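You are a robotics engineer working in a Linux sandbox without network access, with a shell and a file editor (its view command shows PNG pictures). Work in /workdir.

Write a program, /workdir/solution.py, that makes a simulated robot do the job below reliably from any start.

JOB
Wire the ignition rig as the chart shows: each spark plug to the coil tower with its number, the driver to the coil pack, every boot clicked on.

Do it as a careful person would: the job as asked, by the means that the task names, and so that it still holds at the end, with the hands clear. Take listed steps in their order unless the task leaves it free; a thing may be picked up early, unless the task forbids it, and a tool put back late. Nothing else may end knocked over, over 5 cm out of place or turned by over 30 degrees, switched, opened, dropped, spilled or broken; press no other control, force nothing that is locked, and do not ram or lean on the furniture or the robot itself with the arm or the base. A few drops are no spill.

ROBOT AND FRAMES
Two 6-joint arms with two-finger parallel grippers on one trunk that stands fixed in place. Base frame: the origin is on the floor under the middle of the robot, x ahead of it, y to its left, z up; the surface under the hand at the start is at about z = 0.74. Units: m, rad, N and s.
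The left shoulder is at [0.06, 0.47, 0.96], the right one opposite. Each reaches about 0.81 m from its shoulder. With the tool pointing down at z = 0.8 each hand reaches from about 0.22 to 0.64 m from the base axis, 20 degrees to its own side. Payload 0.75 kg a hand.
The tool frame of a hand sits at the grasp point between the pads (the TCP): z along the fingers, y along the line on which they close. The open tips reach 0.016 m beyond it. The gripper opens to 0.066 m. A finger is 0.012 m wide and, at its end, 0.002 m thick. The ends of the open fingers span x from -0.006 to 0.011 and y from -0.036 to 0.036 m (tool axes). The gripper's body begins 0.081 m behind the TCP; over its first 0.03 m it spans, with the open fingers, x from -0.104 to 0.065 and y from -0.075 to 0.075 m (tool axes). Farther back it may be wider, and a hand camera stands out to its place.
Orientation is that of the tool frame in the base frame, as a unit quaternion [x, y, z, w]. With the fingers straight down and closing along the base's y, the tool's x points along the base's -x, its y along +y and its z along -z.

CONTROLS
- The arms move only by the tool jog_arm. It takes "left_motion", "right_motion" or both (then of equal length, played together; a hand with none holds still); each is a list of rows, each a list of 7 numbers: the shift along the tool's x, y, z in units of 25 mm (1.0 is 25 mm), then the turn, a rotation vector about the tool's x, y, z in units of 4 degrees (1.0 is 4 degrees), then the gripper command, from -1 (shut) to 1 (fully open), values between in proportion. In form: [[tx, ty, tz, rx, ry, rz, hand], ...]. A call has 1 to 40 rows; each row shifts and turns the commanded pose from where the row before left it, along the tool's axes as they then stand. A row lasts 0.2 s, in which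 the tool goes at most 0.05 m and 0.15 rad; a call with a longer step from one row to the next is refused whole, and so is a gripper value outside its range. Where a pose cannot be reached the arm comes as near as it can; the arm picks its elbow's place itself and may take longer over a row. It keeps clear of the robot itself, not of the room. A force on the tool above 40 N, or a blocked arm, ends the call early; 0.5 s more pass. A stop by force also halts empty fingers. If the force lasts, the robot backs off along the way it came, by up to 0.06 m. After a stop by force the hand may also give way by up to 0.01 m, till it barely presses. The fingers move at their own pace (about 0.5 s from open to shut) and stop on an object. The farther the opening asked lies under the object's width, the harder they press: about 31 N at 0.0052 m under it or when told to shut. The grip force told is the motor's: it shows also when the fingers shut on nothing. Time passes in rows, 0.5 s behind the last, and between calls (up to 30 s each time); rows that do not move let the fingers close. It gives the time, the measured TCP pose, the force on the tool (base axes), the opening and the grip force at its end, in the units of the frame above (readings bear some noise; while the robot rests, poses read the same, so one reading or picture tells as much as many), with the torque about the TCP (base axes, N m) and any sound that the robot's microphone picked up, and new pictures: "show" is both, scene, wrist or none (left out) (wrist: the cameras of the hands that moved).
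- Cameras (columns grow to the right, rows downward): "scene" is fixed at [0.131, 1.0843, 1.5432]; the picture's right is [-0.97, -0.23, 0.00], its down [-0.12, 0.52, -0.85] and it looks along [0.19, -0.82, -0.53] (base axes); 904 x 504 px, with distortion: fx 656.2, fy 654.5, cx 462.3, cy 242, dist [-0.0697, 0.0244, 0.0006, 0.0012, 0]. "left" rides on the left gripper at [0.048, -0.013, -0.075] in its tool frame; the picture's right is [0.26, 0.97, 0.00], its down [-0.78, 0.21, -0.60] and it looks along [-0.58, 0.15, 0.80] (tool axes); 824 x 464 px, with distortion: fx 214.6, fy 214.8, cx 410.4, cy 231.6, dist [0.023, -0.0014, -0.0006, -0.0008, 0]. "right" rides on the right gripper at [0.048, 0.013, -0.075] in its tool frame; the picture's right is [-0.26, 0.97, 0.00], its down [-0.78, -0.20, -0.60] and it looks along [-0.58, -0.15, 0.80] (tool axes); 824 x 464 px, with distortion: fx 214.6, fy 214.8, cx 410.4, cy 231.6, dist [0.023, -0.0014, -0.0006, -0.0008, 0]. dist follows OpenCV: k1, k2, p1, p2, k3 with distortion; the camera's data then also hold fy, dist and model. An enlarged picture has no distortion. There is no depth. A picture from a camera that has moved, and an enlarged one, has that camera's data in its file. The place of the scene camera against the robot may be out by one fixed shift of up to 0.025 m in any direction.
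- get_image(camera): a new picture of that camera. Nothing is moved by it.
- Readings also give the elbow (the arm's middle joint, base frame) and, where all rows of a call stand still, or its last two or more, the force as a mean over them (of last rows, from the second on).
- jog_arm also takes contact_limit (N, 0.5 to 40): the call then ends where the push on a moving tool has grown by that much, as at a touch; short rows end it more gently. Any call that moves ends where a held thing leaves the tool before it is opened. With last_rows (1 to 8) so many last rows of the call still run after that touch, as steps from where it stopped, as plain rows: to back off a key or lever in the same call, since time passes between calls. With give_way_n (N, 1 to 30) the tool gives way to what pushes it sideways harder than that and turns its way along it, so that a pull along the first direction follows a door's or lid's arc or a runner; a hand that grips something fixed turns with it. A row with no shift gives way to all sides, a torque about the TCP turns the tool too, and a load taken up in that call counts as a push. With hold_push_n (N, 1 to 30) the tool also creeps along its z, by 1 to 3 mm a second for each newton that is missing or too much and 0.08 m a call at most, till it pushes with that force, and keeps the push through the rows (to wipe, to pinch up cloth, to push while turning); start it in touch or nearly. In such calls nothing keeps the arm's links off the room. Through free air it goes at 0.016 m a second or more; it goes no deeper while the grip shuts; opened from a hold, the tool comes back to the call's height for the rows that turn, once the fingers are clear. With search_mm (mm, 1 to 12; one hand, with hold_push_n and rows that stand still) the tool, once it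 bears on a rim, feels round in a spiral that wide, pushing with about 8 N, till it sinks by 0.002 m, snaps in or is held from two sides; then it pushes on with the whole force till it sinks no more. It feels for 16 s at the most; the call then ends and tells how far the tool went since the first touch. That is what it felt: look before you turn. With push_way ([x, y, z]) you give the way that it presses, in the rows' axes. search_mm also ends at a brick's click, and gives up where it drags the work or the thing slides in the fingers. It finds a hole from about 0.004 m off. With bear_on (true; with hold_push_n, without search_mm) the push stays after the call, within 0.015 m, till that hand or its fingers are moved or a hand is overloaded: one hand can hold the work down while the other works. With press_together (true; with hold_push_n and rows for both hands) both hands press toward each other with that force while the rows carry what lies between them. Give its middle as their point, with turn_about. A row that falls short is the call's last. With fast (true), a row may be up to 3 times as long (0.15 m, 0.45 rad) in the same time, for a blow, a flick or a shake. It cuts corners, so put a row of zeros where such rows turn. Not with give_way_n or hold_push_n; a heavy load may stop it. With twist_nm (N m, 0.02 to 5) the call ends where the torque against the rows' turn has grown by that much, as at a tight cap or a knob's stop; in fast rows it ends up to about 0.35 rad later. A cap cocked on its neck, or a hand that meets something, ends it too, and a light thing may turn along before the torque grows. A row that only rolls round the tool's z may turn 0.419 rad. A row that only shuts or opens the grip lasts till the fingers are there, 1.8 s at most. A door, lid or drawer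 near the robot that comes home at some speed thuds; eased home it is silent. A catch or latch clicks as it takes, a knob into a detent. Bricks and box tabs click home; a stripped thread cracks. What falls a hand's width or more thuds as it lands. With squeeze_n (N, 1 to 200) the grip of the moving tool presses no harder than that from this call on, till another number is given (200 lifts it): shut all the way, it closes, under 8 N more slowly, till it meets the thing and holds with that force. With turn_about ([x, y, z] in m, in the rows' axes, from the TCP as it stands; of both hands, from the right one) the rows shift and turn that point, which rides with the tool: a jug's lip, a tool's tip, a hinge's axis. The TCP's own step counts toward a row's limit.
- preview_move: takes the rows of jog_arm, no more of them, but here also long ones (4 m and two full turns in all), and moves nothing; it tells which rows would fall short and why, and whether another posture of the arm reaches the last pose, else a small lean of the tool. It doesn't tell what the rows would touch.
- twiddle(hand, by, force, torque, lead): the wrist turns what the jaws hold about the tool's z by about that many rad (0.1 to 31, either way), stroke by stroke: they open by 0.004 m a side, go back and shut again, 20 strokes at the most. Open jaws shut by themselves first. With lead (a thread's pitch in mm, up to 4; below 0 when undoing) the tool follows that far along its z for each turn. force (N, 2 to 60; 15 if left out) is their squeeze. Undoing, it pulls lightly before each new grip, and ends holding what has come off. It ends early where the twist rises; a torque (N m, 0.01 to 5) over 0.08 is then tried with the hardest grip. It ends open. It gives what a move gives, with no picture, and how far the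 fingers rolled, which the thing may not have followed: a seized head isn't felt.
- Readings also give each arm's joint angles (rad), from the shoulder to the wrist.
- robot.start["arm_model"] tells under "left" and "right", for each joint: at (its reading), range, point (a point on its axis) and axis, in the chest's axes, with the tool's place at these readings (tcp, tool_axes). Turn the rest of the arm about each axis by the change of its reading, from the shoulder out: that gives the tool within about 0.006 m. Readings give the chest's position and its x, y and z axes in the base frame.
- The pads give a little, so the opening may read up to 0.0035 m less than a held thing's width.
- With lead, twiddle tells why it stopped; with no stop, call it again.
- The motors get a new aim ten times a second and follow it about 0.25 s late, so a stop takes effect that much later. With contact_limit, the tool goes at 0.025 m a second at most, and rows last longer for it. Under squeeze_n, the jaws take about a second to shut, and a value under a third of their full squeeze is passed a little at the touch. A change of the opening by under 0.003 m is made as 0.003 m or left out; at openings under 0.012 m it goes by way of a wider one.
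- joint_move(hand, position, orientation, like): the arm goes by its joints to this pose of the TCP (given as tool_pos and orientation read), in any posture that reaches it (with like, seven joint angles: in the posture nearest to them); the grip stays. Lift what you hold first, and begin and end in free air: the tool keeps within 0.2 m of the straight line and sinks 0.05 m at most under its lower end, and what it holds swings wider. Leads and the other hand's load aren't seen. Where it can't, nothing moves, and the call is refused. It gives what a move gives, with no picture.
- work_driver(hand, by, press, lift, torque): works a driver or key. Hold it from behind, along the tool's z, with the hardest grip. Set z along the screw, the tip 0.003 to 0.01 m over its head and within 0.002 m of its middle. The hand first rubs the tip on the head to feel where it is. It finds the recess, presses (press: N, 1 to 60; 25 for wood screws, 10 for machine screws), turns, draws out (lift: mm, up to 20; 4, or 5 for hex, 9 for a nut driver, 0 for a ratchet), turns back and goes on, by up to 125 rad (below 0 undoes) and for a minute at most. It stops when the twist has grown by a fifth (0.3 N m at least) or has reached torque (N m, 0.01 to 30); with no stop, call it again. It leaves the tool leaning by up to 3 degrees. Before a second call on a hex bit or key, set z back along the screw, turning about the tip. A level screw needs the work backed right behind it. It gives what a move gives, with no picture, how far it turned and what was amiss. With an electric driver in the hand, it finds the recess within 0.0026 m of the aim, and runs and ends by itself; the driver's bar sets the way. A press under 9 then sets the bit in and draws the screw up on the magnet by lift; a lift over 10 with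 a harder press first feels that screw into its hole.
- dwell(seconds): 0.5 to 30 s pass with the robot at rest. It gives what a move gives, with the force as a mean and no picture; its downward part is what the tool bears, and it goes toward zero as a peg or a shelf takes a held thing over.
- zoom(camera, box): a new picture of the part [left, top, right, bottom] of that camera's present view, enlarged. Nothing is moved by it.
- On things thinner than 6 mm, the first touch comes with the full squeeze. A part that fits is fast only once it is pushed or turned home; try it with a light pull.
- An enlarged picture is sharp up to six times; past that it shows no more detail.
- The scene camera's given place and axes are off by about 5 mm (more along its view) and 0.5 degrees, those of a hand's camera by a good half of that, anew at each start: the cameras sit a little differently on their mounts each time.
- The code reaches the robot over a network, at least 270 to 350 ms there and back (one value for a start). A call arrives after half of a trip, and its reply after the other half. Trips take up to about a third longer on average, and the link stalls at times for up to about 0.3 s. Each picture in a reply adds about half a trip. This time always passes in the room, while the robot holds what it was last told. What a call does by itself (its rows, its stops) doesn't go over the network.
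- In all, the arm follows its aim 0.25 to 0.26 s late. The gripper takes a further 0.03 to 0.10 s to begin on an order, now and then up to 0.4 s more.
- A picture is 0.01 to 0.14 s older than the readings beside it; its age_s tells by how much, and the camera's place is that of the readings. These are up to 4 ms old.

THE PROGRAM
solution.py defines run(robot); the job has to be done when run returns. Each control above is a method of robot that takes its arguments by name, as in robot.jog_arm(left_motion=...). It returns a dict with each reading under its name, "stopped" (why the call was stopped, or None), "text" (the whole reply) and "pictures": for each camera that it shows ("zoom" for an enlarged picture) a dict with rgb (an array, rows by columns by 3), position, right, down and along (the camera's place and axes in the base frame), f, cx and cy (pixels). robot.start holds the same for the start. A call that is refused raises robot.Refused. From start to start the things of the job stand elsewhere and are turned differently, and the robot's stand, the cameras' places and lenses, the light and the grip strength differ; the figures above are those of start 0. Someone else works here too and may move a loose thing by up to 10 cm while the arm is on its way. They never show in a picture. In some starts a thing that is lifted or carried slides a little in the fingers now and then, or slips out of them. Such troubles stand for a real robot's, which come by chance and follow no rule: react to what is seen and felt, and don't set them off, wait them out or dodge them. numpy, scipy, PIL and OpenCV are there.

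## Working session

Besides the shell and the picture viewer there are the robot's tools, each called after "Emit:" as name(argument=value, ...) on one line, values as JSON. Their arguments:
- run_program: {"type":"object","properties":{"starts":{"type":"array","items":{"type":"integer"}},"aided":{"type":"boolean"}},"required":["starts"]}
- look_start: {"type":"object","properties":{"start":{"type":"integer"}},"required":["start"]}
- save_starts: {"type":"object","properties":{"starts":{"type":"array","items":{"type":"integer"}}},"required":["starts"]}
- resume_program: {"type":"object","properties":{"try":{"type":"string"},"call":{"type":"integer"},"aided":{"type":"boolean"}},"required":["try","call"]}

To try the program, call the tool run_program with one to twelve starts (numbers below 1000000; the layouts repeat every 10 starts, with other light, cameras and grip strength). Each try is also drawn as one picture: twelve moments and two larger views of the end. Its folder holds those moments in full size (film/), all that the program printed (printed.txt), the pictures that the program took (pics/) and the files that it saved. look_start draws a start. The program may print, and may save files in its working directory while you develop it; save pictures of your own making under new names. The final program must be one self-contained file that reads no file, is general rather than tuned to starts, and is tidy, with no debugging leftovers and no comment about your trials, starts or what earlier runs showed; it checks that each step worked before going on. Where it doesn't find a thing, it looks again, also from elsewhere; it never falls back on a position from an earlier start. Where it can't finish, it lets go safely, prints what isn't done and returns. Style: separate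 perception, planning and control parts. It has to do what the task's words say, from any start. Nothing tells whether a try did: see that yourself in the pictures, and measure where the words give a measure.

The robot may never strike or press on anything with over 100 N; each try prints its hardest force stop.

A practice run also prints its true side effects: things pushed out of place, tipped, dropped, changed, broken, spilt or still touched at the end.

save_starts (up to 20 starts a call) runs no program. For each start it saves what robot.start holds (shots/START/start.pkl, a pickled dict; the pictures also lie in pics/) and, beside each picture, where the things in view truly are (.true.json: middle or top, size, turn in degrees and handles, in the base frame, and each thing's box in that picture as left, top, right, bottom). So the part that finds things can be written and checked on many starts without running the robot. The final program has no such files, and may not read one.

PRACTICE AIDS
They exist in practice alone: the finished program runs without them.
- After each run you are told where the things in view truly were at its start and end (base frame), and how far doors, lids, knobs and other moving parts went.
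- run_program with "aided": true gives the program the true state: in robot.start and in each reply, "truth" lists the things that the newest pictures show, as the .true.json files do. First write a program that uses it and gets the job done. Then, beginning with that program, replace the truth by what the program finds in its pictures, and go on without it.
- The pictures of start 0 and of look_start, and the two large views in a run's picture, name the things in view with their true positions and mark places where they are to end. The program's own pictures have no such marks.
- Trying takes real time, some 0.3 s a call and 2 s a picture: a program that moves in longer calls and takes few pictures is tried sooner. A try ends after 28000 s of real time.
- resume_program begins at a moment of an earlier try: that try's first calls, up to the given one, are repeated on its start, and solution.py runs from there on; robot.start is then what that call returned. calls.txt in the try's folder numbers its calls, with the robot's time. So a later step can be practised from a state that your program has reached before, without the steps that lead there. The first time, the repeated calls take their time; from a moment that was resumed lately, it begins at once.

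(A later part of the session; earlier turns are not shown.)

Emit:
run_program(starts=[70,71,72,74,75,76,77,78], aided=true)

```text
start 70: the program ran to its end; ended at 1576 s after 1141 calls; force stops 1, the hardest at 40 N; side effects: none; picture: runs/018_start70/film.png
truly, at the start (base frame, m): blue lead middle [0.249, -0.032, 0.745]; blue lead boot middle [0.27, 0.241, 0.749], turned -4.0 degrees; blue lead boot middle [0.228, -0.304, 0.749], turned 175.0 degrees; blue lead middle [0.386, -0.098, 0.745]; blue lead boot middle [0.432, 0.171, 0.75], turned 176.0 degrees; blue lead boot middle [0.351, -0.369, 0.749], turned -6.0 degrees; blue lead middle [0.372, 0.072, 0.745]; blue lead boot middle [0.391, 0.344, 0.749], turned -4.0 degrees; blue lead boot middle [0.353, -0.201, 0.749], turned 176.0 degrees; blue lead middle [0.426, 0.074, 0.745]; blue lead boot middle [0.435, 0.348, 0.749], turned -2.0 degrees; blue lead boot middle [0.413, -0.199, 0.749], turned 171.0 degrees; yellow lead middle [0.445, -0.148, 0.746]; yellow lead boot middle [0.442, 0.015, 0.751], turned -179.0 degrees; yellow lead boot middle [0.45, -0.311, 0.751], turned -179.0 degrees
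truly, at the end (base frame, m): blue lead middle [0.375, 0.135, 0.772]; blue lead boot middle [0.487, 0.3, 0.791], turned 82.0 degrees; blue lead boot middle [0.487, -0.01, 0.792], turned 98.0 degrees; blue lead middle [0.355, 0.049, 0.765]; blue lead boot middle [0.487, 0.09, 0.792], turned 86.0 degrees; blue lead boot middle [0.487, -0.052, 0.792], turned 98.0 degrees; blue lead middle [0.371, 0.058, 0.768]; blue lead boot middle [0.487, 0.16, 0.792], turned -93.0 degrees; blue lead boot middle [0.487, -0.094, 0.792], turned -90.0 degrees; blue lead middle [0.381, 0.053, 0.765]; blue lead boot middle [0.486, 0.229, 0.791], turned 20.0 degrees; blue lead boot middle [0.487, -0.136, 0.792], turned -91.0 degrees; yellow lead middle [0.403, -0.251, 0.781]; yellow lead boot middle [0.487, -0.184, 0.792], turned -88.0 degrees; yellow lead boot middle [0.486, -0.31, 0.792], turned -134.0 degrees
Trying again: a move was cut short: the held thing left the tool (forced).
Trying again: the boot slipped in the right hand.
Trying again: a move was cut short: the held thing left the tool (forced).
Trying again: a move was cut short: the held thing left the tool (forced).
Trying again: the loose end of a lead was not found.
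Trying again: a blue boot is no longer where it was.
The rig is wired: all ten boots clicked on and were seen to sit home.

start 71: the program ran to its end; ended at 1751 s after 1170 calls; force stops 3, the hardest at 40 N; side effects: none; picture: runs/018_start71/film.png
truly, at the start (base frame, m): blue lead middle [0.27, 0.099, 0.745]; blue lead boot middle [0.282, 0.372, 0.749], turned -2.0 degrees; blue lead boot middle [0.258, -0.173, 0.749], turned 177.0 degrees; blue lead middle [0.302, -0.012, 0.745]; blue lead boot middle [0.327, 0.26, 0.749], turned -6.0 degrees; blue lead boot middle [0.276, -0.284, 0.749], turned 175.0 degrees; blue lead middle [0.378, 0.135, 0.745]; blue lead boot middle [0.414, 0.406, 0.749], turned -10.0 degrees; blue lead boot middle [0.353, -0.137, 0.749], turned 173.0 degrees; blue lead middle [0.394, -0.022, 0.745]; blue lead boot middle [0.436, 0.247, 0.749], turned -12.0 degrees; blue lead boot middle [0.369, -0.294, 0.749], turned 175.0 degrees; yellow lead middle [0.467, -0.155, 0.746]; yellow lead boot middle [0.464, 0.008, 0.751], turned -179.0 degrees; yellow lead boot middle [0.47, -0.318, 0.751], turned -179.0 degrees
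truly, at the end (base frame, m): blue lead middle [0.37, 0.176, 0.771]; blue lead boot middle [0.486, 0.349, 0.791], turned 86.0 degrees; blue lead middle [0.358, 0.085, 0.763]; blue lead boot middle [0.487, 0.21, 0.792], turned 89.0 degrees; blue lead boot middle [0.486, -0.044, 0.79], turned 109.0 degrees; blue lead middle [0.38, 0.098, 0.762]; blue lead boot middle [0.487, 0.279, 0.792], turned 88.0 degrees; blue lead boot middle [0.486, -0.085, 0.791], turned -114.0 degrees; blue lead middle [0.363, 0.118, 0.767]; yellow lead middle [0.402, -0.2, 0.781]; yellow lead boot middle [0.487, -0.134, 0.792], turned -87.0 degrees; yellow lead boot middle [0.487, -0.26, 0.792], turned -91.0 degrees
Trying again: a move was cut short: the held thing left the tool (forced).
Trying again: a move was cut short: the held thing left the tool (forced).
Trying again: a move was cut short: the held thing left the tool (forced).
Trying again: a move was cut short: the held thing left the tool (forced).
Trying again: a move was cut short: the held thing left the tool (forced).
Trying again: a move was cut short: the held thing left the tool (forced).
Trying again: a move was cut short: the held thing left the tool (forced).
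Trying again: a move was cut short: the held thing left the tool (forced).
The rig is wired: all ten boots clicked on and were seen to sit home.

start 72: the program ran to its end; ended at 1378 s after 921 calls; force stops 0; side effects: none; picture: runs/018_start72/film.png
truly, at the start (base frame, m): blue lead middle [0.265, -0.033, 0.745]; blue lead boot middle [0.264, 0.24, 0.749], turned 0.0 degrees; blue lead boot middle [0.267, -0.306, 0.749], turned 180.0 degrees; blue lead middle [0.314, 0.089, 0.745]; blue lead boot middle [0.319, 0.362, 0.749], turned -1.0 degrees; blue lead boot middle [0.308, -0.184, 0.749], turned 179.0 degrees; blue lead middle [0.347, 0.017, 0.745]; blue lead boot middle [0.347, 0.289, 0.749], turned 0.0 degrees; blue lead boot middle [0.347, -0.257, 0.749], turned -180.0 degrees; blue lead middle [0.466, 0.098, 0.745]; blue lead boot middle [0.467, 0.372, 0.749], turned 0.0 degrees; blue lead boot middle [0.466, -0.174, 0.749], turned 180.0 degrees; yellow lead middle [0.438, -0.143, 0.746]; yellow lead boot middle [0.442, 0.019, 0.751], turned 179.0 degrees; yellow lead boot middle [0.434, -0.307, 0.751], turned 179.0 degrees
truly, at the end (base frame, m): blue lead middle [0.365, 0.145, 0.773]; blue lead boot middle [0.486, 0.3, 0.791], turned 82.0 degrees; blue lead boot middle [0.487, -0.01, 0.792], turned -102.0 degrees; blue lead middle [0.38, 0.046, 0.764]; blue lead boot middle [0.487, 0.229, 0.792], turned 84.0 degrees; blue lead boot middle [0.487, -0.136, 0.792], turned -99.0 degrees; blue lead middle [0.357, 0.031, 0.768]; blue lead boot middle [0.486, 0.16, 0.792], turned 84.0 degrees; blue lead boot middle [0.486, -0.094, 0.791], turned 101.0 degrees; blue lead middle [0.352, 0.02, 0.763]; blue lead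 boot middle [0.486, 0.091, 0.791], turned 81.0 degrees; blue lead boot middle [0.486, -0.053, 0.791], turned 110.0 degrees; yellow lead middle [0.403, -0.251, 0.781]; yellow lead boot middle [0.486, -0.184, 0.792], turned -85.0 degrees; yellow lead boot middle [0.487, -0.31, 0.792], turned -107.0 degrees
Trying again: a move was cut short: the held thing left the tool (forced).
Trying again: a move was cut short: the held thing left the tool (forced).
Trying again: a move was cut short: the held thing left the tool (forced).
Trying again: a move was cut short: the held thing left the tool (forced).
Trying again: a move was cut short: the held thing left the tool (forced).
Trying again: a move was cut short: the held thing left the tool (forced).
Trying again: a move was cut short: the held thing left the tool (forced).
The rig is wired: all ten boots clicked on and were seen to sit home.

start 74: the program ran to its end; ended at 1731 s after 1104 calls; force stops 0; side effects: none; picture: runs/018_start74/film.png
truly, at the start (base frame, m): blue lead middle [0.313, -0.002, 0.745]; blue lead boot middle [0.31, 0.272, 0.749], turned 1.0 degrees; blue lead boot middle [0.316, -0.274, 0.749], turned -180.0 degrees; blue lead middle [0.371, 0.026, 0.745]; blue lead boot middle [0.346, 0.298, 0.749], turned 5.0 degrees; blue lead boot middle [0.394, -0.246, 0.749], turned -175.0 degrees; blue lead middle [0.461, 0.2, 0.745]; blue lead boot middle [0.392, 0.464, 0.749], turned 15.0 degrees; blue lead boot middle [0.53, -0.064, 0.749], turned 15.0 degrees; blue lead middle [0.464, -0.08, 0.745]; blue lead boot middle [0.44, 0.192, 0.749], turned 5.0 degrees; blue lead boot middle [0.489, -0.352, 0.749], turned -175.0 degrees; yellow lead middle [0.54, -0.068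, 0.752]; yellow lead boot middle [0.547, 0.095, 0.751], turned 172.0 degrees; yellow lead boot middle [0.549, -0.231, 0.751], turned 8.0 degrees
truly, at the end (base frame, m): blue lead middle [0.414, 0.197, 0.774]; blue lead boot middle [0.536, 0.35, 0.792], turned 87.0 degrees; blue lead boot middle [0.536, 0.04, 0.791], turned -96.0 degrees; blue lead middle [0.43, 0.094, 0.764]; blue lead boot middle [0.537, 0.279, 0.791], turned 85.0 degrees; blue lead boot middle [0.537, -0.086, 0.792], turned -90.0 degrees; blue lead middle [0.404, 0.065, 0.768]; blue lead boot middle [0.537, 0.14, 0.792], turned -89.0 degrees; blue lead middle [0.402, 0.093, 0.772]; blue lead boot middle [0.537, 0.21, 0.792], turned 106.0 degrees; yellow lead middle [0.452, -0.2, 0.791]; yellow lead boot middle [0.536, -0.134, 0.793], turned 94.0 degrees; yellow lead boot middle [0.537, -0.26, 0.792], turned -100.0 degrees
Trying again: a move was cut short: the held thing left the tool (forced).
Trying again: a blue boot is no longer where it was.
Trying again: a blue boot is no longer where it was.
Trying again: a move was cut short: the held thing left the tool (forced).
Trying again: a move was cut short: the held thing left the tool (forced).
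Trying again: a move was cut short: the held thing left the tool (forced).
Trying again: a move was cut short: the held thing left the tool (forced).
Trying again: a move was cut short: the held thing left the tool (forced).
Trying again: a move was cut short: the held thing left the tool (forced).
Trying again: a move was cut short: the held thing left the tool (forced).
The rig is wired: all ten boots clicked on and were seen to sit home.

start 75: the program ran to its end; ended at 1270 s after 855 calls; force stops 0; side effects: none; picture: runs/018_start75/film.png
truly, at the start (base frame, m): blue lead middle [0.264, 0.061, 0.745]; blue lead boot middle [0.276, 0.334, 0.749], turned -2.0 degrees; blue lead boot middle [0.252, -0.211, 0.749], turned 170.0 degrees; blue lead middle [0.307, -0.05, 0.745]; blue lead boot middle [0.297, 0.223, 0.749], turned 2.0 degrees; blue lead boot middle [0.315, -0.323, 0.749], turned -178.0 degrees; blue lead middle [0.381, 0.111, 0.747]; blue lead boot middle [0.451, 0.373, 0.749], turned -2.0 degrees; blue lead boot middle [0.261, -0.132, 0.757], turned 65.0 degrees; blue lead middle [0.351, 0.044, 0.745]; blue lead boot middle [0.332, 0.315, 0.749], turned -1.0 degrees; blue lead boot middle [0.419, -0.218, 0.749], turned -159.0 degrees; yellow lead middle [0.456, -0.056, 0.746]; yellow lead boot middle [0.451, 0.107, 0.751], turned -179.0 degrees; yellow lead boot middle [0.459, -0.219, 0.751], turned -179.0 degrees
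truly, at the end (base frame, m): blue lead middle [0.35, 0.068, 0.765]; blue lead boot middle [0.486, 0.141, 0.792], turned 67.0 degrees; blue lead middle [0.38, 0.098, 0.767]; blue lead boot middle [0.487, 0.28, 0.792], turned -87.0 degrees; blue lead middle [0.357, 0.083, 0.769]; blue lead boot middle [0.486, 0.21, 0.792], turned -91.0 degrees; blue lead middle [0.365, 0.197, 0.774]; blue lead boot middle [0.487, 0.35, 0.792], turned 86.0 degrees; blue lead boot middle [0.487, 0.04, 0.792], turned -91.0 degrees; yellow lead middle [0.402, -0.199, 0.785]; yellow lead boot middle [0.487, -0.134, 0.792], turned -38.0 degrees; yellow lead boot middle [0.486, -0.26, 0.793], turned -60.0 degrees
Trying again: a move was cut short: the held thing left the tool (forced).
Trying again: a move was cut short: the held thing left the tool (forced).
Trying again: a move was cut short: the held thing left the tool (forced).
Trying again: a move was cut short: the held thing left the tool (forced).
The rig is wired: all ten boots clicked on and were seen to sit home.

start 76: the program ran to its end; ended at 1601 s after 978 calls; force stops 1, the hardest at 40 N; side effects: none; picture: runs/018_start76/film.png
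truly, at the start (base frame, m): blue lead middle [0.294, 0.009, 0.745]; blue lead boot middle [0.294, 0.283, 0.749], turned 0.0 degrees; blue lead boot middle [0.294, -0.263, 0.749], turned 180.0 degrees; blue lead middle [0.342, -0.071, 0.745]; blue lead boot middle [0.335, 0.202, 0.749], turned 1.0 degrees; blue lead boot middle [0.348, -0.344, 0.749], turned -179.0 degrees; blue lead middle [0.478, -0.038, 0.745]; blue lead boot middle [0.501, 0.234, 0.749], turned -5.0 degrees; blue lead boot middle [0.466, -0.311, 0.749], turned 179.0 degrees; blue lead middle [0.401, 0.049, 0.745]; blue lead boot middle [0.381, 0.321, 0.749], turned 6.0 degrees; blue lead boot middle [0.392, -0.223, 0.749], turned 170.0 degrees; yellow lead middle [0.522, -0.136, 0.746]; yellow lead boot middle [0.522, 0.027, 0.751], turned 180.0 degrees; yellow lead boot middle [0.521, -0.299, 0.751], turned -180.0 degrees
truly, at the end (base frame, m): blue lead middle [0.394, 0.21, 0.762]; blue lead boot middle [0.536, 0.35, 0.792], turned 87.0 degrees; blue lead boot middle [0.468, -0.005, 0.751], turned 23.0 degrees; blue lead middle [0.412, 0.108, 0.77]; blue lead boot middle [0.537, 0.21, 0.792], turned -83.0 degrees; blue lead boot middle [0.537, -0.044, 0.792], turned -93.0 degrees; blue lead middle [0.404, 0.081, 0.768]; blue lead boot middle [0.537, 0.141, 0.791], turned 81.0 degrees; blue lead boot middle [0.537, -0.003, 0.792], turned 88.0 degrees; blue lead middle [0.438, 0.099, 0.77]; blue lead boot middle [0.537, 0.279, 0.792], turned 93.0 degrees; blue lead boot middle [0.534, -0.086, 0.791], turned 89.0 degrees; yellow lead middle [0.516, -0.018, 0.746]; yellow lead boot middle [0.521, 0.145, 0.751], turned -3.0 degrees; yellow lead boot middle [0.513, -0.181, 0.751], turned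 178.0 degrees
Trying again: a move was cut short: the held thing left the tool (forced).
Trying again: a move was cut short: the held thing left the tool (forced).
Trying again: a blue boot is no longer where it was.
Trying again: a blue boot is no longer where it was.
Trying again: a blue boot is no longer where it was.
Trying again: a blue boot is no longer where it was.
Trying again: a blue boot is no longer where it was.
Trying again: a blue boot lies out of reach.
Trying again: a blue boot is no longer where it was.
Trying again: a blue boot lies out of reach.
Trying again: a blue boot lies out of reach.
Trying again: a blue boot is no longer where it was.
Trying again: a blue boot lies out of reach.
Trying again: a blue boot is no longer where it was.
Trying again: a blue boot is no longer where it was.
Trying again: a move was cut short: the held thing left the tool (forced).
Stopped because a blue boot is no longer where it was. Not done: coil tower 1 from the left, the coil pack's input, the driver.

start 77: the program ran to its end; ended at 1301 s after 765 calls; force stops 1, the hardest at 40 N; side effects: none; picture: runs/018_start77/film.png
truly, at the start (base frame, m): blue lead middle [0.299, -0.158, 0.745]; blue lead boot middle [0.29, 0.115, 0.749], turned 2.0 degrees; blue lead boot middle [0.309, -0.431, 0.749], turned -178.0 degrees; blue lead middle [0.373, -0.154, 0.745]; blue lead boot middle [0.374, 0.12, 0.749], turned 0.0 degrees; blue lead boot middle [0.374, -0.427, 0.749], turned -177.0 degrees; blue lead middle [0.442, 0.065, 0.747]; blue lead boot middle [0.438, 0.331, 0.749], turned -11.0 degrees; blue lead boot middle [0.529, -0.188, 0.751], turned -98.0 degrees; blue lead middle [0.47, -0.071, 0.745]; blue lead boot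 middle [0.465, 0.201, 0.749], turned -4.0 degrees; blue lead boot middle [0.521, -0.337, 0.749], turned -162.0 degrees; yellow lead middle [0.496, -0.099, 0.746]; yellow lead boot middle [0.481, 0.063, 0.751], turned -179.0 degrees; yellow lead boot middle [0.517, -0.261, 0.751], turned -171.0 degrees
truly, at the end (base frame, m): blue lead middle [0.401, -0.041, 0.763]; blue lead boot middle [0.537, 0.04, 0.791], turned -90.0 degrees; blue lead boot middle [0.537, -0.103, 0.792], turned -93.0 degrees; blue lead middle [0.406, -0.021, 0.772]; blue lead boot middle [0.536, 0.11, 0.791], turned -64.0 degrees; blue lead boot middle [0.537, -0.144, 0.792], turned -90.0 degrees; blue lead middle [0.457, -0.104, 0.753]; blue lead boot middle [0.566, 0.054, 0.749], turned 1.0 degrees; blue lead boot middle [0.273, -0.146, 0.749], turned 159.0 degrees; blue lead middle [0.461, 0.195, 0.76]; blue lead boot middle [0.487, 0.453, 0.75], turned 142.0 degrees; blue lead boot middle [0.521, -0.064, 0.752], turned 19.0 degrees; yellow lead middle [0.494, -0.586, 0.752]; yellow lead boot middle [0.651, -0.541, 0.751], turned 108.0 degrees; yellow lead boot middle [0.342, -0.645, 0.751], turned -70.0 degrees
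Trying again: a move was cut short: the held thing left the tool (forced).
Trying again: a move was cut short: stopped in row 13 (left hand): the held thing left the tool; the commanded pose is now the measured one.
Trying again: a move was cut short: stopped in row 14 (left hand): the held thing left the tool; the commanded pose is now the measured one.
Trying again: a move was cut short: stopped in row 13 (left hand): the force on the tool passed its limit at 40 N (the readings are from after the stop); the commanded pose is now the measured one.
Trying again: a move was cut short: stopped in row 9 (left hand): the held thing left the tool; the commanded pose is now the measured one.
Trying again: the left arm does not reach.
Trying again: a move was cut short: the held thing left the tool (forced).
Trying again: a blue boot lies out of reach.
Trying again: a blue boot lies out of reach.
Trying again: a blue boot lies out of reach.
Trying again: a blue boot lies out of reach.
Trying again: there is no place to lay a boot down.
Trying again: a blue boot lies out of reach.
Trying again: a blue boot lies out of reach.
Trying again: a blue boot lies out of reach.
Trying again: there is no place to lay a boot down.
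Stopped because there is no place to lay a boot down. Not done: spark plug 1 from the left, spark plug 2 from the left, coil tower 1 from the left, coil tower 4 from the left, the coil pack's input, the driver.

start 78: the program ran to its end; ended at 1369 s after 921 calls; force stops 0; side effects: none; picture: runs/018_start78/film.png
truly, at the start (base frame, m): blue lead middle [0.256, 0.061, 0.745]; blue lead boot middle [0.258, 0.335, 0.749], turned 0.0 degrees; blue lead boot middle [0.255, -0.211, 0.749], turned 179.0 degrees; blue lead middle [0.41, -0.194, 0.745]; blue lead boot middle [0.436, 0.078, 0.751], turned -173.0 degrees; blue lead boot middle [0.388, -0.466, 0.749], turned 174.0 degrees; blue lead middle [0.351, 0.005, 0.745]; blue lead boot middle [0.328, 0.277, 0.749], turned 5.0 degrees; blue lead boot middle [0.374, -0.267, 0.749], turned -175.0 degrees; blue lead middle [0.437, 0.003, 0.745]; blue lead boot middle [0.402, 0.273, 0.749], turned 3.0 degrees; blue lead boot middle [0.481, -0.266, 0.749], turned -174.0 degrees; yellow lead middle [0.472, -0.133, 0.759]; yellow lead boot middle [0.506, 0.019, 0.802], turned 38.0 degrees; yellow lead boot middle [0.448, -0.292, 0.751], turned 168.0 degrees
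truly, at the end (base frame, m): blue lead middle [0.364, 0.094, 0.774]; blue lead boot middle [0.487, 0.25, 0.791], turned -88.0 degrees; blue lead boot middle [0.487, -0.06, 0.791], turned -98.0 degrees; blue lead middle [0.348, -0.036, 0.769]; blue lead boot middle [0.487, 0.04, 0.792], turned -90.0 degrees; blue lead boot middle [0.487, -0.102, 0.792], turned 94.0 degrees; blue lead middle [0.359, -0.014, 0.764]; blue lead boot middle [0.487, 0.11, 0.792], turned -78.0 degrees; blue lead boot middle [0.487, -0.144, 0.792], turned -134.0 degrees; blue lead middle [0.379, -0.003, 0.774]; blue lead boot middle [0.487, 0.18, 0.792], turned -84.0 degrees; blue lead boot middle [0.487, -0.186, 0.792], turned -94.0 degrees; yellow lead middle [0.404, -0.305, 0.779]; yellow lead boot middle [0.486, -0.234, 0.792], turned -88.0 degrees; yellow lead boot middle [0.486, -0.36, 0.791], turned -97.0 degrees
Trying again: a move was cut short: the held thing left the tool (forced).
Trying again: the boot slipped in the left hand.
Trying again: a move was cut short: the held thing left the tool (forced).
Trying again: a move was cut short: the held thing left the tool (forced).
Trying again: a move was cut short: the held thing left the tool (forced).
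Trying again: a move was cut short: the held thing left the tool (forced).
Trying again: a move was cut short: the held thing left the tool (forced).
The rig is wired: all ten boots clicked on and were seen to sit home.
```

```bash
cd /workdir && ls && wc -l src/*.py && cat build.sh && cat ts.sh && cat src/z_job.py
```

```text
build.sh
devlog.py
devtail.py
devtrouble.py
ed.py
exp.py
exp11.py
exp13.py
exp5.py
exp7.py
exp8.py
lag.pkl
layouts.pkl
mosaic.py
old10
old14
old16
old5
old7
old8
pics
pv.py
runs
shots
solution.py
src
start0
t1.py
t10.py
t11.py
t12.py
t13.py
t14.py
t15.py
t16.py
t17.py
t18.py
t19.py
t2.py
t20.py
t21.py
t22.py
t23.py
t24.py
t25.py
t26.py
t27.py
t28.py
t29.py
t3.py
t30.py
t31.py
t4.py
t5.py
t6.py
t7.py
t8.py
t9.py
tools.py
tr.sh
ts.sh
view
    95 src/a_geometry.py
    62 src/b_kinematics.py
   150 src/c_models.py
   185 src/d_fitting.py
   142 src/e_calibration.py
   239 src/f_boots.py
   323 src/g_planning.py
   243 src/m_arm.py
    86 src/n_looking.py
   279 src/o_handling.py
   356 src/z_job.py
  2160 total
#!/bin/sh
# dev build (with tracing): build.sh [setbacks [scramble drops chance]]; "build.sh final" for the clean one
cd /workdir
if [ "$1" = final ]; then cat src/*.py > solution.py; else cat devlog.py src/*.py devtail.py > solution.py; echo "Job.MOST_SETBACKS=${1:-6}" >> solution.py
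if [ -n "$2" ]; then cat devtrouble.py >> solution.py; echo "SCRAMBLE,DROPS,DROP_CHANCE=$2,${3:-0},${4:-0.04}" >> solution.py; fi; fi
python -c "import solution"
#!/bin/sh
W=200 /workdir/tr.sh "$@" | grep -v '^          <' | grep -vE 'sight_rig -> True|survey ->|seating_roll|look_at_boot|see_post (left|right)|HEARD|follower \[|newcomer \[| grasp (left|right|->)|choose_grip -> .G|tug |next_pair|see_post -> <. . ?1[456]|lay_down (left|right)|seat (l|r)|recover' | sed -E 's/\.[0-9]([] ])/\1/g; s/ +/ /g; s/ steps.*//; s/feel_and_see_held/held/; s/stopped in row//; s/the force on the tool passed its limit.*/40N/' | grep -vE "${X:-held -> True <. .-1[2-8] -?[012] (1[6-9]|2[012])\] .-(4[89]|5[0-3])}" | cut -c1-${W:-110}


# ======================================================================================
# Control: the job
# ======================================================================================


class Job:
    """Wires the rig lead by lead, going by what it sees after each step."""

    MOST_SETBACKS = 25

    def __init__(self, robot):
        self.link = Link(robot)
        self.calibration = Calibration(robot.start)
        self.arms = {hand: Arm(self.link, hand, self.calibration) for hand in HANDS}
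        self.left, self.right = self.arms.values()
        self.cameras = Cameras(self.link, self.calibration, self.arms)
        self.pairs, self.clicked, self.checked = [], set(), False
        self.bench, self.bystanders, self.last_held = None, [], {}
        self.troubled, self.failed_grips = [], []
        self.setbacks = self.tugs = self.tidied = self.fetched = 0

    def work(self):
        for arm in self.arms.values():
            arm.relax()
        find_rig(self.link, self.calibration, self.arms, self.cameras)
        for arm in self.arms.values():
            calibrate(arm, self.cameras)
        self.pairs = [*read_numbers(self.arms, self.cameras).items(), (COIL_IN, DRIVER)]
        upset = False
        while not self.checked:
            try:
                if upset:
                    self.recover()
                upset = False
                self.next_step()
            except StepFailed as failure:
                upset, self.setbacks = True, self.setbacks + 1
                if self.setbacks > self.MOST_SETBACKS:
                    raise
                print(f"Trying again: {failure}.")

    def next_step(self):
        open_pairs = [pair for pair in self.pairs if not self.clicked.intersection(pair)]
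        if self.halves():
            self.finish_lead(*self.halves()[0])
        elif any(plug in PLUGS for plug, _ in open_pairs):
            self.begin_plug_lead([pair for pair in open_pairs if pair[0] in PLUGS])
        elif open_pairs:
            self.begin_driver_lead()
        else:
            self.checked = self.look_round() and self.check_posts(range(len(TIPS)))

    def halves(self, kind=None):
        """The open posts whose leads are seated at the other end, each with that post."""
        return [(post, other) for pair in self.pairs for post, other in (pair, pair[::-1])
                if other in self.clicked and post not in self.clicked and kind in (None, kind_for(post))]

    def open_posts(self, kind):
        return [post for post in range(len(TIPS)) if post not in self.clicked and kind_for(post) is kind]

    def all_seen(self, kind):
        return len(self.bench.free(kind)) >= len(self.open_posts(kind))

    def arm_for(self, post):
        return self.left if post in PLUGS else self.right

    def arm_near(self, boot):
        return self.left if side_of(boot) > 0 else self.right

    def other(self, arm):
        return self.right if arm is self.left else self.left

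    def look_round(self):
        """Survey the bench with both hands; whether there was nothing to put right."""
        for arm in self.arms.values():
            rise(arm)
        self.bench = survey([self.left, self.right], self.cameras, (0.0, -0.07, 0.07)[self.setbacks % 3])
        unseen = [post for post in self.clicked if self.bench.on_post(post) is None]
        moved = [boot.post for boot in self.bench.boots
                 if boot.post is not None and (boot.post not in self.clicked or boot.mouth[0] < SEAT_DEPTH - 0.0018)]
        for kind in LEAD_KINDS:
            self.bench.keep_best(kind, len(self.open_posts(kind)))
        return self.check_posts(sorted(unseen + moved)) and not any(map(self.fetch_back, LEAD_KINDS))

    def fetch_back(self, kind):
        """Swing a lead's end that hangs over the front edge back onto the bench; whether there was one."""
        wire = None if self.all_seen(kind) or self.fetched > 5 else self.bench.overhang(kind)
        if wire is None:
            return False
        self.fetched += 1
        sides = [self.arm_for(post).side for post, _ in self.halves(kind)]
        side = sides[0] if sides else 1 if kind is PLUG_LEAD and wire.axis[1] > 0 else -1
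        for arm in sorted(self.arms.values(), key=lambda arm: -arm.side * (wire.mouth[1] + 0.08 * side)):
            seen = None if arm.held else grasp_overhang(arm, self.cameras, wire, self.clicked)
            if seen is not None:
                rise(arm)
                lay_down(arm, swung_back(seen, side), self.clicked)
                break
            withdraw(arm)
        return True

    def check_posts(self, posts):
        """Look at posts from close by, and press on any boot that is not home; whether all was as thought."""
        unchanged = True
        for arm, group in itertools.groupby(posts, self.arm_for):
            withdraw(self.other(arm))
            for post in group:
                station = Frame(leaning(24, 0, -10 * arm.side), TIPS[post] + (-0.02, 0.01 * arm.side, TRAVEL_HEIGHT))
                arm.opening = FULL_OPENING
                arm.move(arm.nearest(station), rest=1)
                boot = see_post(arm, self.cameras, post)
                if is_home(boot) if post in self.clicked else boot is None:
                    continue
                unchanged = False
                if boot is None or boot.mouth[0] < SEAT_DEPTH - 0.0008:
                    self.clicked.discard(post)
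                if boot is not None:
                    if not grasp(arm, self.cameras, boot, SEATING_GRIPS, self.clicked - {post}, []):
                        raise StepFailed("a boot that is not home could not be taken")
                    require_good_hold(arm, self.cameras)
                    self.click_on(arm, post)
            withdraw(arm)
        return unchanged

    def click_on(self, arm, post):
        seat(arm, self.cameras, post, self.clicked)
        self.clicked.add(post)
        self.last_held.pop(arm, None)
        withdraw(arm)

    def partner(self, arm):
        """The other arm if it holds something."""
        return self.other(arm) if self.other(arm).held else None

    def take(self, arm, boot, anchor=None):
        """Get a boot into the hand ready for seating, first shifting it if it lies badly."""
        within = 0.022
        for _ in range(3):
            for _ in range(2):
                seen = grasp(arm, self.cameras, boot, SEATING_GRIPS, self.clicked, self.failed_grips, within)
                if seen is None:
                    break
                if feel_and_see_held(arm, self.cameras) and fit_to_seat(arm.held):
                    self.failed_grips = []
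                    return
                let_go(arm)
                boot, within = seen, 0.035
            boot, within = self.shift(boot, arm, anchor, within), 0.035
        raise StepFailed(f"a {boot.kind.name} boot could not be taken")

    def shift(self, boot, taker, anchor, within):
        """Lay a boot where the taker gets a good hold of it, with whichever hand can; gives its place."""
        for arm in (taker,) if self.partner(taker) else (taker, self.other(taker)):
            if arm is not taker:
                withdraw(taker)
            seen = grasp(arm, self.cameras, boot, SHIFTING_GRIPS, self.clicked, self.failed_grips, within)
            if seen is None:
                continue
            if arm.width < 0.003:
                let_go(arm)
            else:
                places = places_to_lay(seen, handier_place(seen, taker.side, anchor is not None), self.bench, anchor)
                handy = (place for place in places
                         if choose_grip(taker.solve, place, SEATING_GRIPS[:5], self.clicked)[1] < 1.2)
                seen = lay_down(arm, itertools.chain(handy, places), self.clicked, self.partner(arm))
                self.failed_grips = []
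            if arm is not taker:
                withdraw(arm)
            return seen
        raise StepFailed(f"a {boot.kind.name} boot lies out of reach")

    def begin_plug_lead(self, pairs):
        """Take both ends of a blue lead, carry them to a pair of posts and seat the plug's."""
        if not (self.left.held or self.right.held):
            if not self.look_round() or self.park_driver_lead():
                return
            boots = next_boots(self.bench.free(PLUG_LEAD))
            if not boots:
                raise StepFailed("no free blue boot was found")
            boot = min(boots, key=lambda b: sum(norm(b.middle - place) < 0.06 for place in self.troubled))
            self.bystanders, self.tugs, self.last_held = [other for other in boots if other is not boot], 0, {}
            if len(pairs) > 1 and self.make_room(next_pair(pairs, self.bystanders)):
                return
            self.troubled.append(boot.middle)
            self.take(self.arm_near(boot), boot)
        for arm in self.arms.values():
            if not arm.held:
                self.take_other_end(self.other(arm))
        self.troubled, self.tidied = [], 0
        plug, tower = next_pair(pairs, self.bystanders)
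        self.carry(plug, tower)
        self.click_on(self.left, plug)

    def make_room(self, pair):
        """Draw out a boot that the loop on this pair would cover; whether there was one."""
        boots = hemmed_in(self.bystanders, pair)
        if not boots or self.tidied > 2:
            return False
        boot, self.tidied = boots[self.setbacks % len(boots)], self.tidied + 1
        self.shift(boot, self.arm_near(boot), None, 0.022)
        return True

    def take_other_end(self, holder):
        """Take the other end of a held lead: the boot that fell, or the one that follows a pull."""
        arm, side, before = self.other(holder), holder.side, None
        far_side = lambda bench: [boot for boot in bench.free(PLUG_LEAD)
                                  if norm(boot.middle - holder.carried.middle) > 0.25]
        if arm in self.last_held:
            self.bench, self.tugs = survey([arm], self.cameras), 0
            known, seen = ([boot for boot in boots if side_of(boot) != side]
                           for boots in (self.bystanders, far_side(self.bench)))
            fallen, clear = newcomer(known, seen, self.last_held.pop(arm), holder.carried.mouth)
            if clear:
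                return self.take(arm, fallen)
        while self.tugs < 7:
            if self.tugs == 2 or side * holder.carried.axis[1] < 0.3:
                hoist(holder)
                self.tugs, before = max(self.tugs, 2), None
            before = far_side(survey([arm], self.cameras)) if before is None else before
            self.tugs += 1
            pull = tug(holder)
            bench = survey([arm], self.cameras)
            after = far_side(bench)
            mate = follower(before, after, holder.carried, pull, stretched=self.tugs > 1)
            if mate is not None:
                self.bystanders = [other for other in self.bystanders if side_of(other) == side]
                self.bystanders += [other for other in after if other is not mate and side_of(other) != side]
                self.bench = bench
                return self.take(arm, mate)
            before = after
        self.put_away(holder)
        raise StepFailed("the other end of a lead was not made out")

    def carry(self, plug, tower):
        """Lift both ends and bring them round before their posts, the right one waiting aside."""
        low = [arm for arm in self.arms.values() if arm.tool.p[2] < TRAVEL_HEIGHT - 0.01]
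        if low:
            move_together({arm: way_up(arm, 0.012 * unit(self.other(arm).tool.p - arm.tool.p)) for arm in low}, 0.012)
        middle = (POST_Y[plug] + POST_Y[tower]) / 2
        ends = {self.left: POST_Y[plug] + 0.02, self.right: min(POST_Y[tower], POST_Y[plug] - 0.28)}
        move_together({arm: [carrying_frame(arm.solve, arm.held, (-0.07, middle + 0.25 * arm.side, 0.10), 50 * arm.side)]
                       for arm in ends}, 0.02)
        move_together({arm: [carrying_frame(arm.solve, arm.held, (-0.045, ends[arm], 0.07), 0)] for arm in ends}, 0.02)

    def finish_lead(self, post, other):
        """Seat the second end of a lead, picking it up first if it is not in the hand."""
        arm = self.arm_for(post)
        if not arm.held:
            if not self.look_round():
                return
            kind = kind_for(post)
            known = self.bystanders if kind is PLUG_LEAD else []
            boot, clear = newcomer(known, self.bench.free(kind), self.last_held.get(arm, TIPS[post]), TIPS[other])
            if boot is None or not (clear or self.all_seen(kind)):
                raise StepFailed("the loose end of a lead was not found")
            withdraw(self.other(arm))
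            self.take(arm, boot, TIPS[other])
        self.click_on(arm, post)

    def driver_boots(self):
        """The free yellow boots, the outer one first."""
        return sorted(self.bench.free(DRIVER_LEAD), key=lambda boot: boot.middle[1] + 0.3 * boot.middle[0])

    def park_driver_lead(self):
        """Lay the yellow lead to the right of the rig if the blue ones would carry it off; whether so."""
        boots = self.driver_boots()
        if self.tidied > 1 or not boots or boots[0].axis[1] > 0.3:
            return False
        if not (in_harms_way(boots) or (self.bench.crossed() and not self.clicked)):
            return False
        self.tidied += 1
        outer = boots[0]
        for _ in range(2):
            if outer.middle[0] > -0.165 or outer.middle[1] > -0.5:
                outer = self.draw_driver_lead(outer, parking_places(outer=True))
        if self.look_round():
            for boot in self.driver_boots()[-1:]:
                if norm(boot.middle - outer.middle) > 0.2:
                    self.take(self.right, boot)
                    rise(self.right)
                    lay_down(self.right, parking_places(outer=False), self.clicked)
        return True

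    def draw_driver_lead(self, boot, best_places=()):
        """Draw the yellow lead to the right by its outer boot; gives where that then lies."""
        if not grasp(self.right, self.cameras, boot, SHIFTING_GRIPS, self.clicked, self.failed_grips, 0.035):
            raise StepFailed("the yellow lead could not be drawn out")
        wish = np.array([np.clip(boot.middle[0], -0.16, -0.07), max(boot.middle[1] - 0.35, -0.53)])
        place = lay_down(self.right, [*best_places, *places_to_lay(boot, wish, self.bench)], self.clicked)
        self.failed_grips = []
        return place

    def begin_driver_lead(self):
        """Draw the yellow lead out from under the blue ones and seat its inner end."""
        if not self.look_round():
            return
        boots = self.driver_boots()
        if not boots:
            raise StepFailed("the yellow lead was not found")
        withdraw(self.left)
        inward = boots[0].axis[1] > 0
        if boots[0].middle[1] > -0.47 and not inward and (len(boots) < 2 or boots[-1].middle[1] > -0.16):
            self.draw_driver_lead(boots[0])
        else:
            self.take(self.right, boots[-1])
            self.click_on(self.right, COIL_IN if len(boots) > 1 or inward else DRIVER)

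    def put_away(self, arm):
        """Lay the held boot down on its hand's side of the bench."""
        boot, partner = arm.carried, self.partner(arm)
        anchor = next((TIPS[other] for _, other in self.halves(boot.kind)), None)
        wish = np.array([np.clip(boot.middle[0], -0.2, -0.1), arm.side * max(arm.side * boot.middle[1], 0.26)])
        outward = Boot(boot.kind, boot.mouth, boot.axis if abs(boot.axis[1]) > 0.7 else arm.side * Y)
        places = places_to_lay(outward, wish, self.bench, anchor)
        self.last_held[arm] = lay_down(arm, places, self.clicked, partner).middle

    def recover(self):
        """After a setback: keep what is held well, lay down what is held badly, and get clear."""
        for arm in self.arms.values():
            arm.relax()
            if arm.held:
                self.last_held[arm] = arm.carried.middle
                well = feel_and_see_held(arm, self.cameras) and fit_to_seat(arm.held) and not arm.snagged
                if arm.width < 0.003 or arm.carried.post is not None or (not well and arm.tool.p[2] < -0.025):
                    let_go(arm)
                elif not well or (arm.held.kind is DRIVER_LEAD and not self.clicked & {COIL_IN, DRIVER}):
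                    self.put_away(arm)
            arm.snagged = False
            if not arm.held:
                withdraw(arm)

    def stand_back(self):
        """Leave nothing in the hands, and the hands clear of the work."""
        for arm in self.arms.values():
            for step in (self.put_away, let_go, withdraw) if arm.held else (withdraw,):
                with contextlib.suppress(StepFailed):
                    step(arm)

    def undone(self):
        names = {COIL_IN: "the coil pack's input", DRIVER: "the driver"}
        names.update({post: f"spark plug {count + 1} from the left" for count, post in enumerate(PLUGS)})
        names.update({post: f"coil tower {count + 1} from the left" for count, post in enumerate(TOWERS)})
        return [names[post] for post in sorted(names) if post not in self.clicked] or ["the final check"]


def run(robot):
    job = Job(robot)
    try:
        job.work()
        print("The rig is wired: all ten boots clicked on and were seen to sit home.")
    except StepFailed as failure:
        print(f"Stopped because {failure}. Not done: {', '.join(job.undone())}.")
    if job.calibration.sightings:
        job.stand_back()
```

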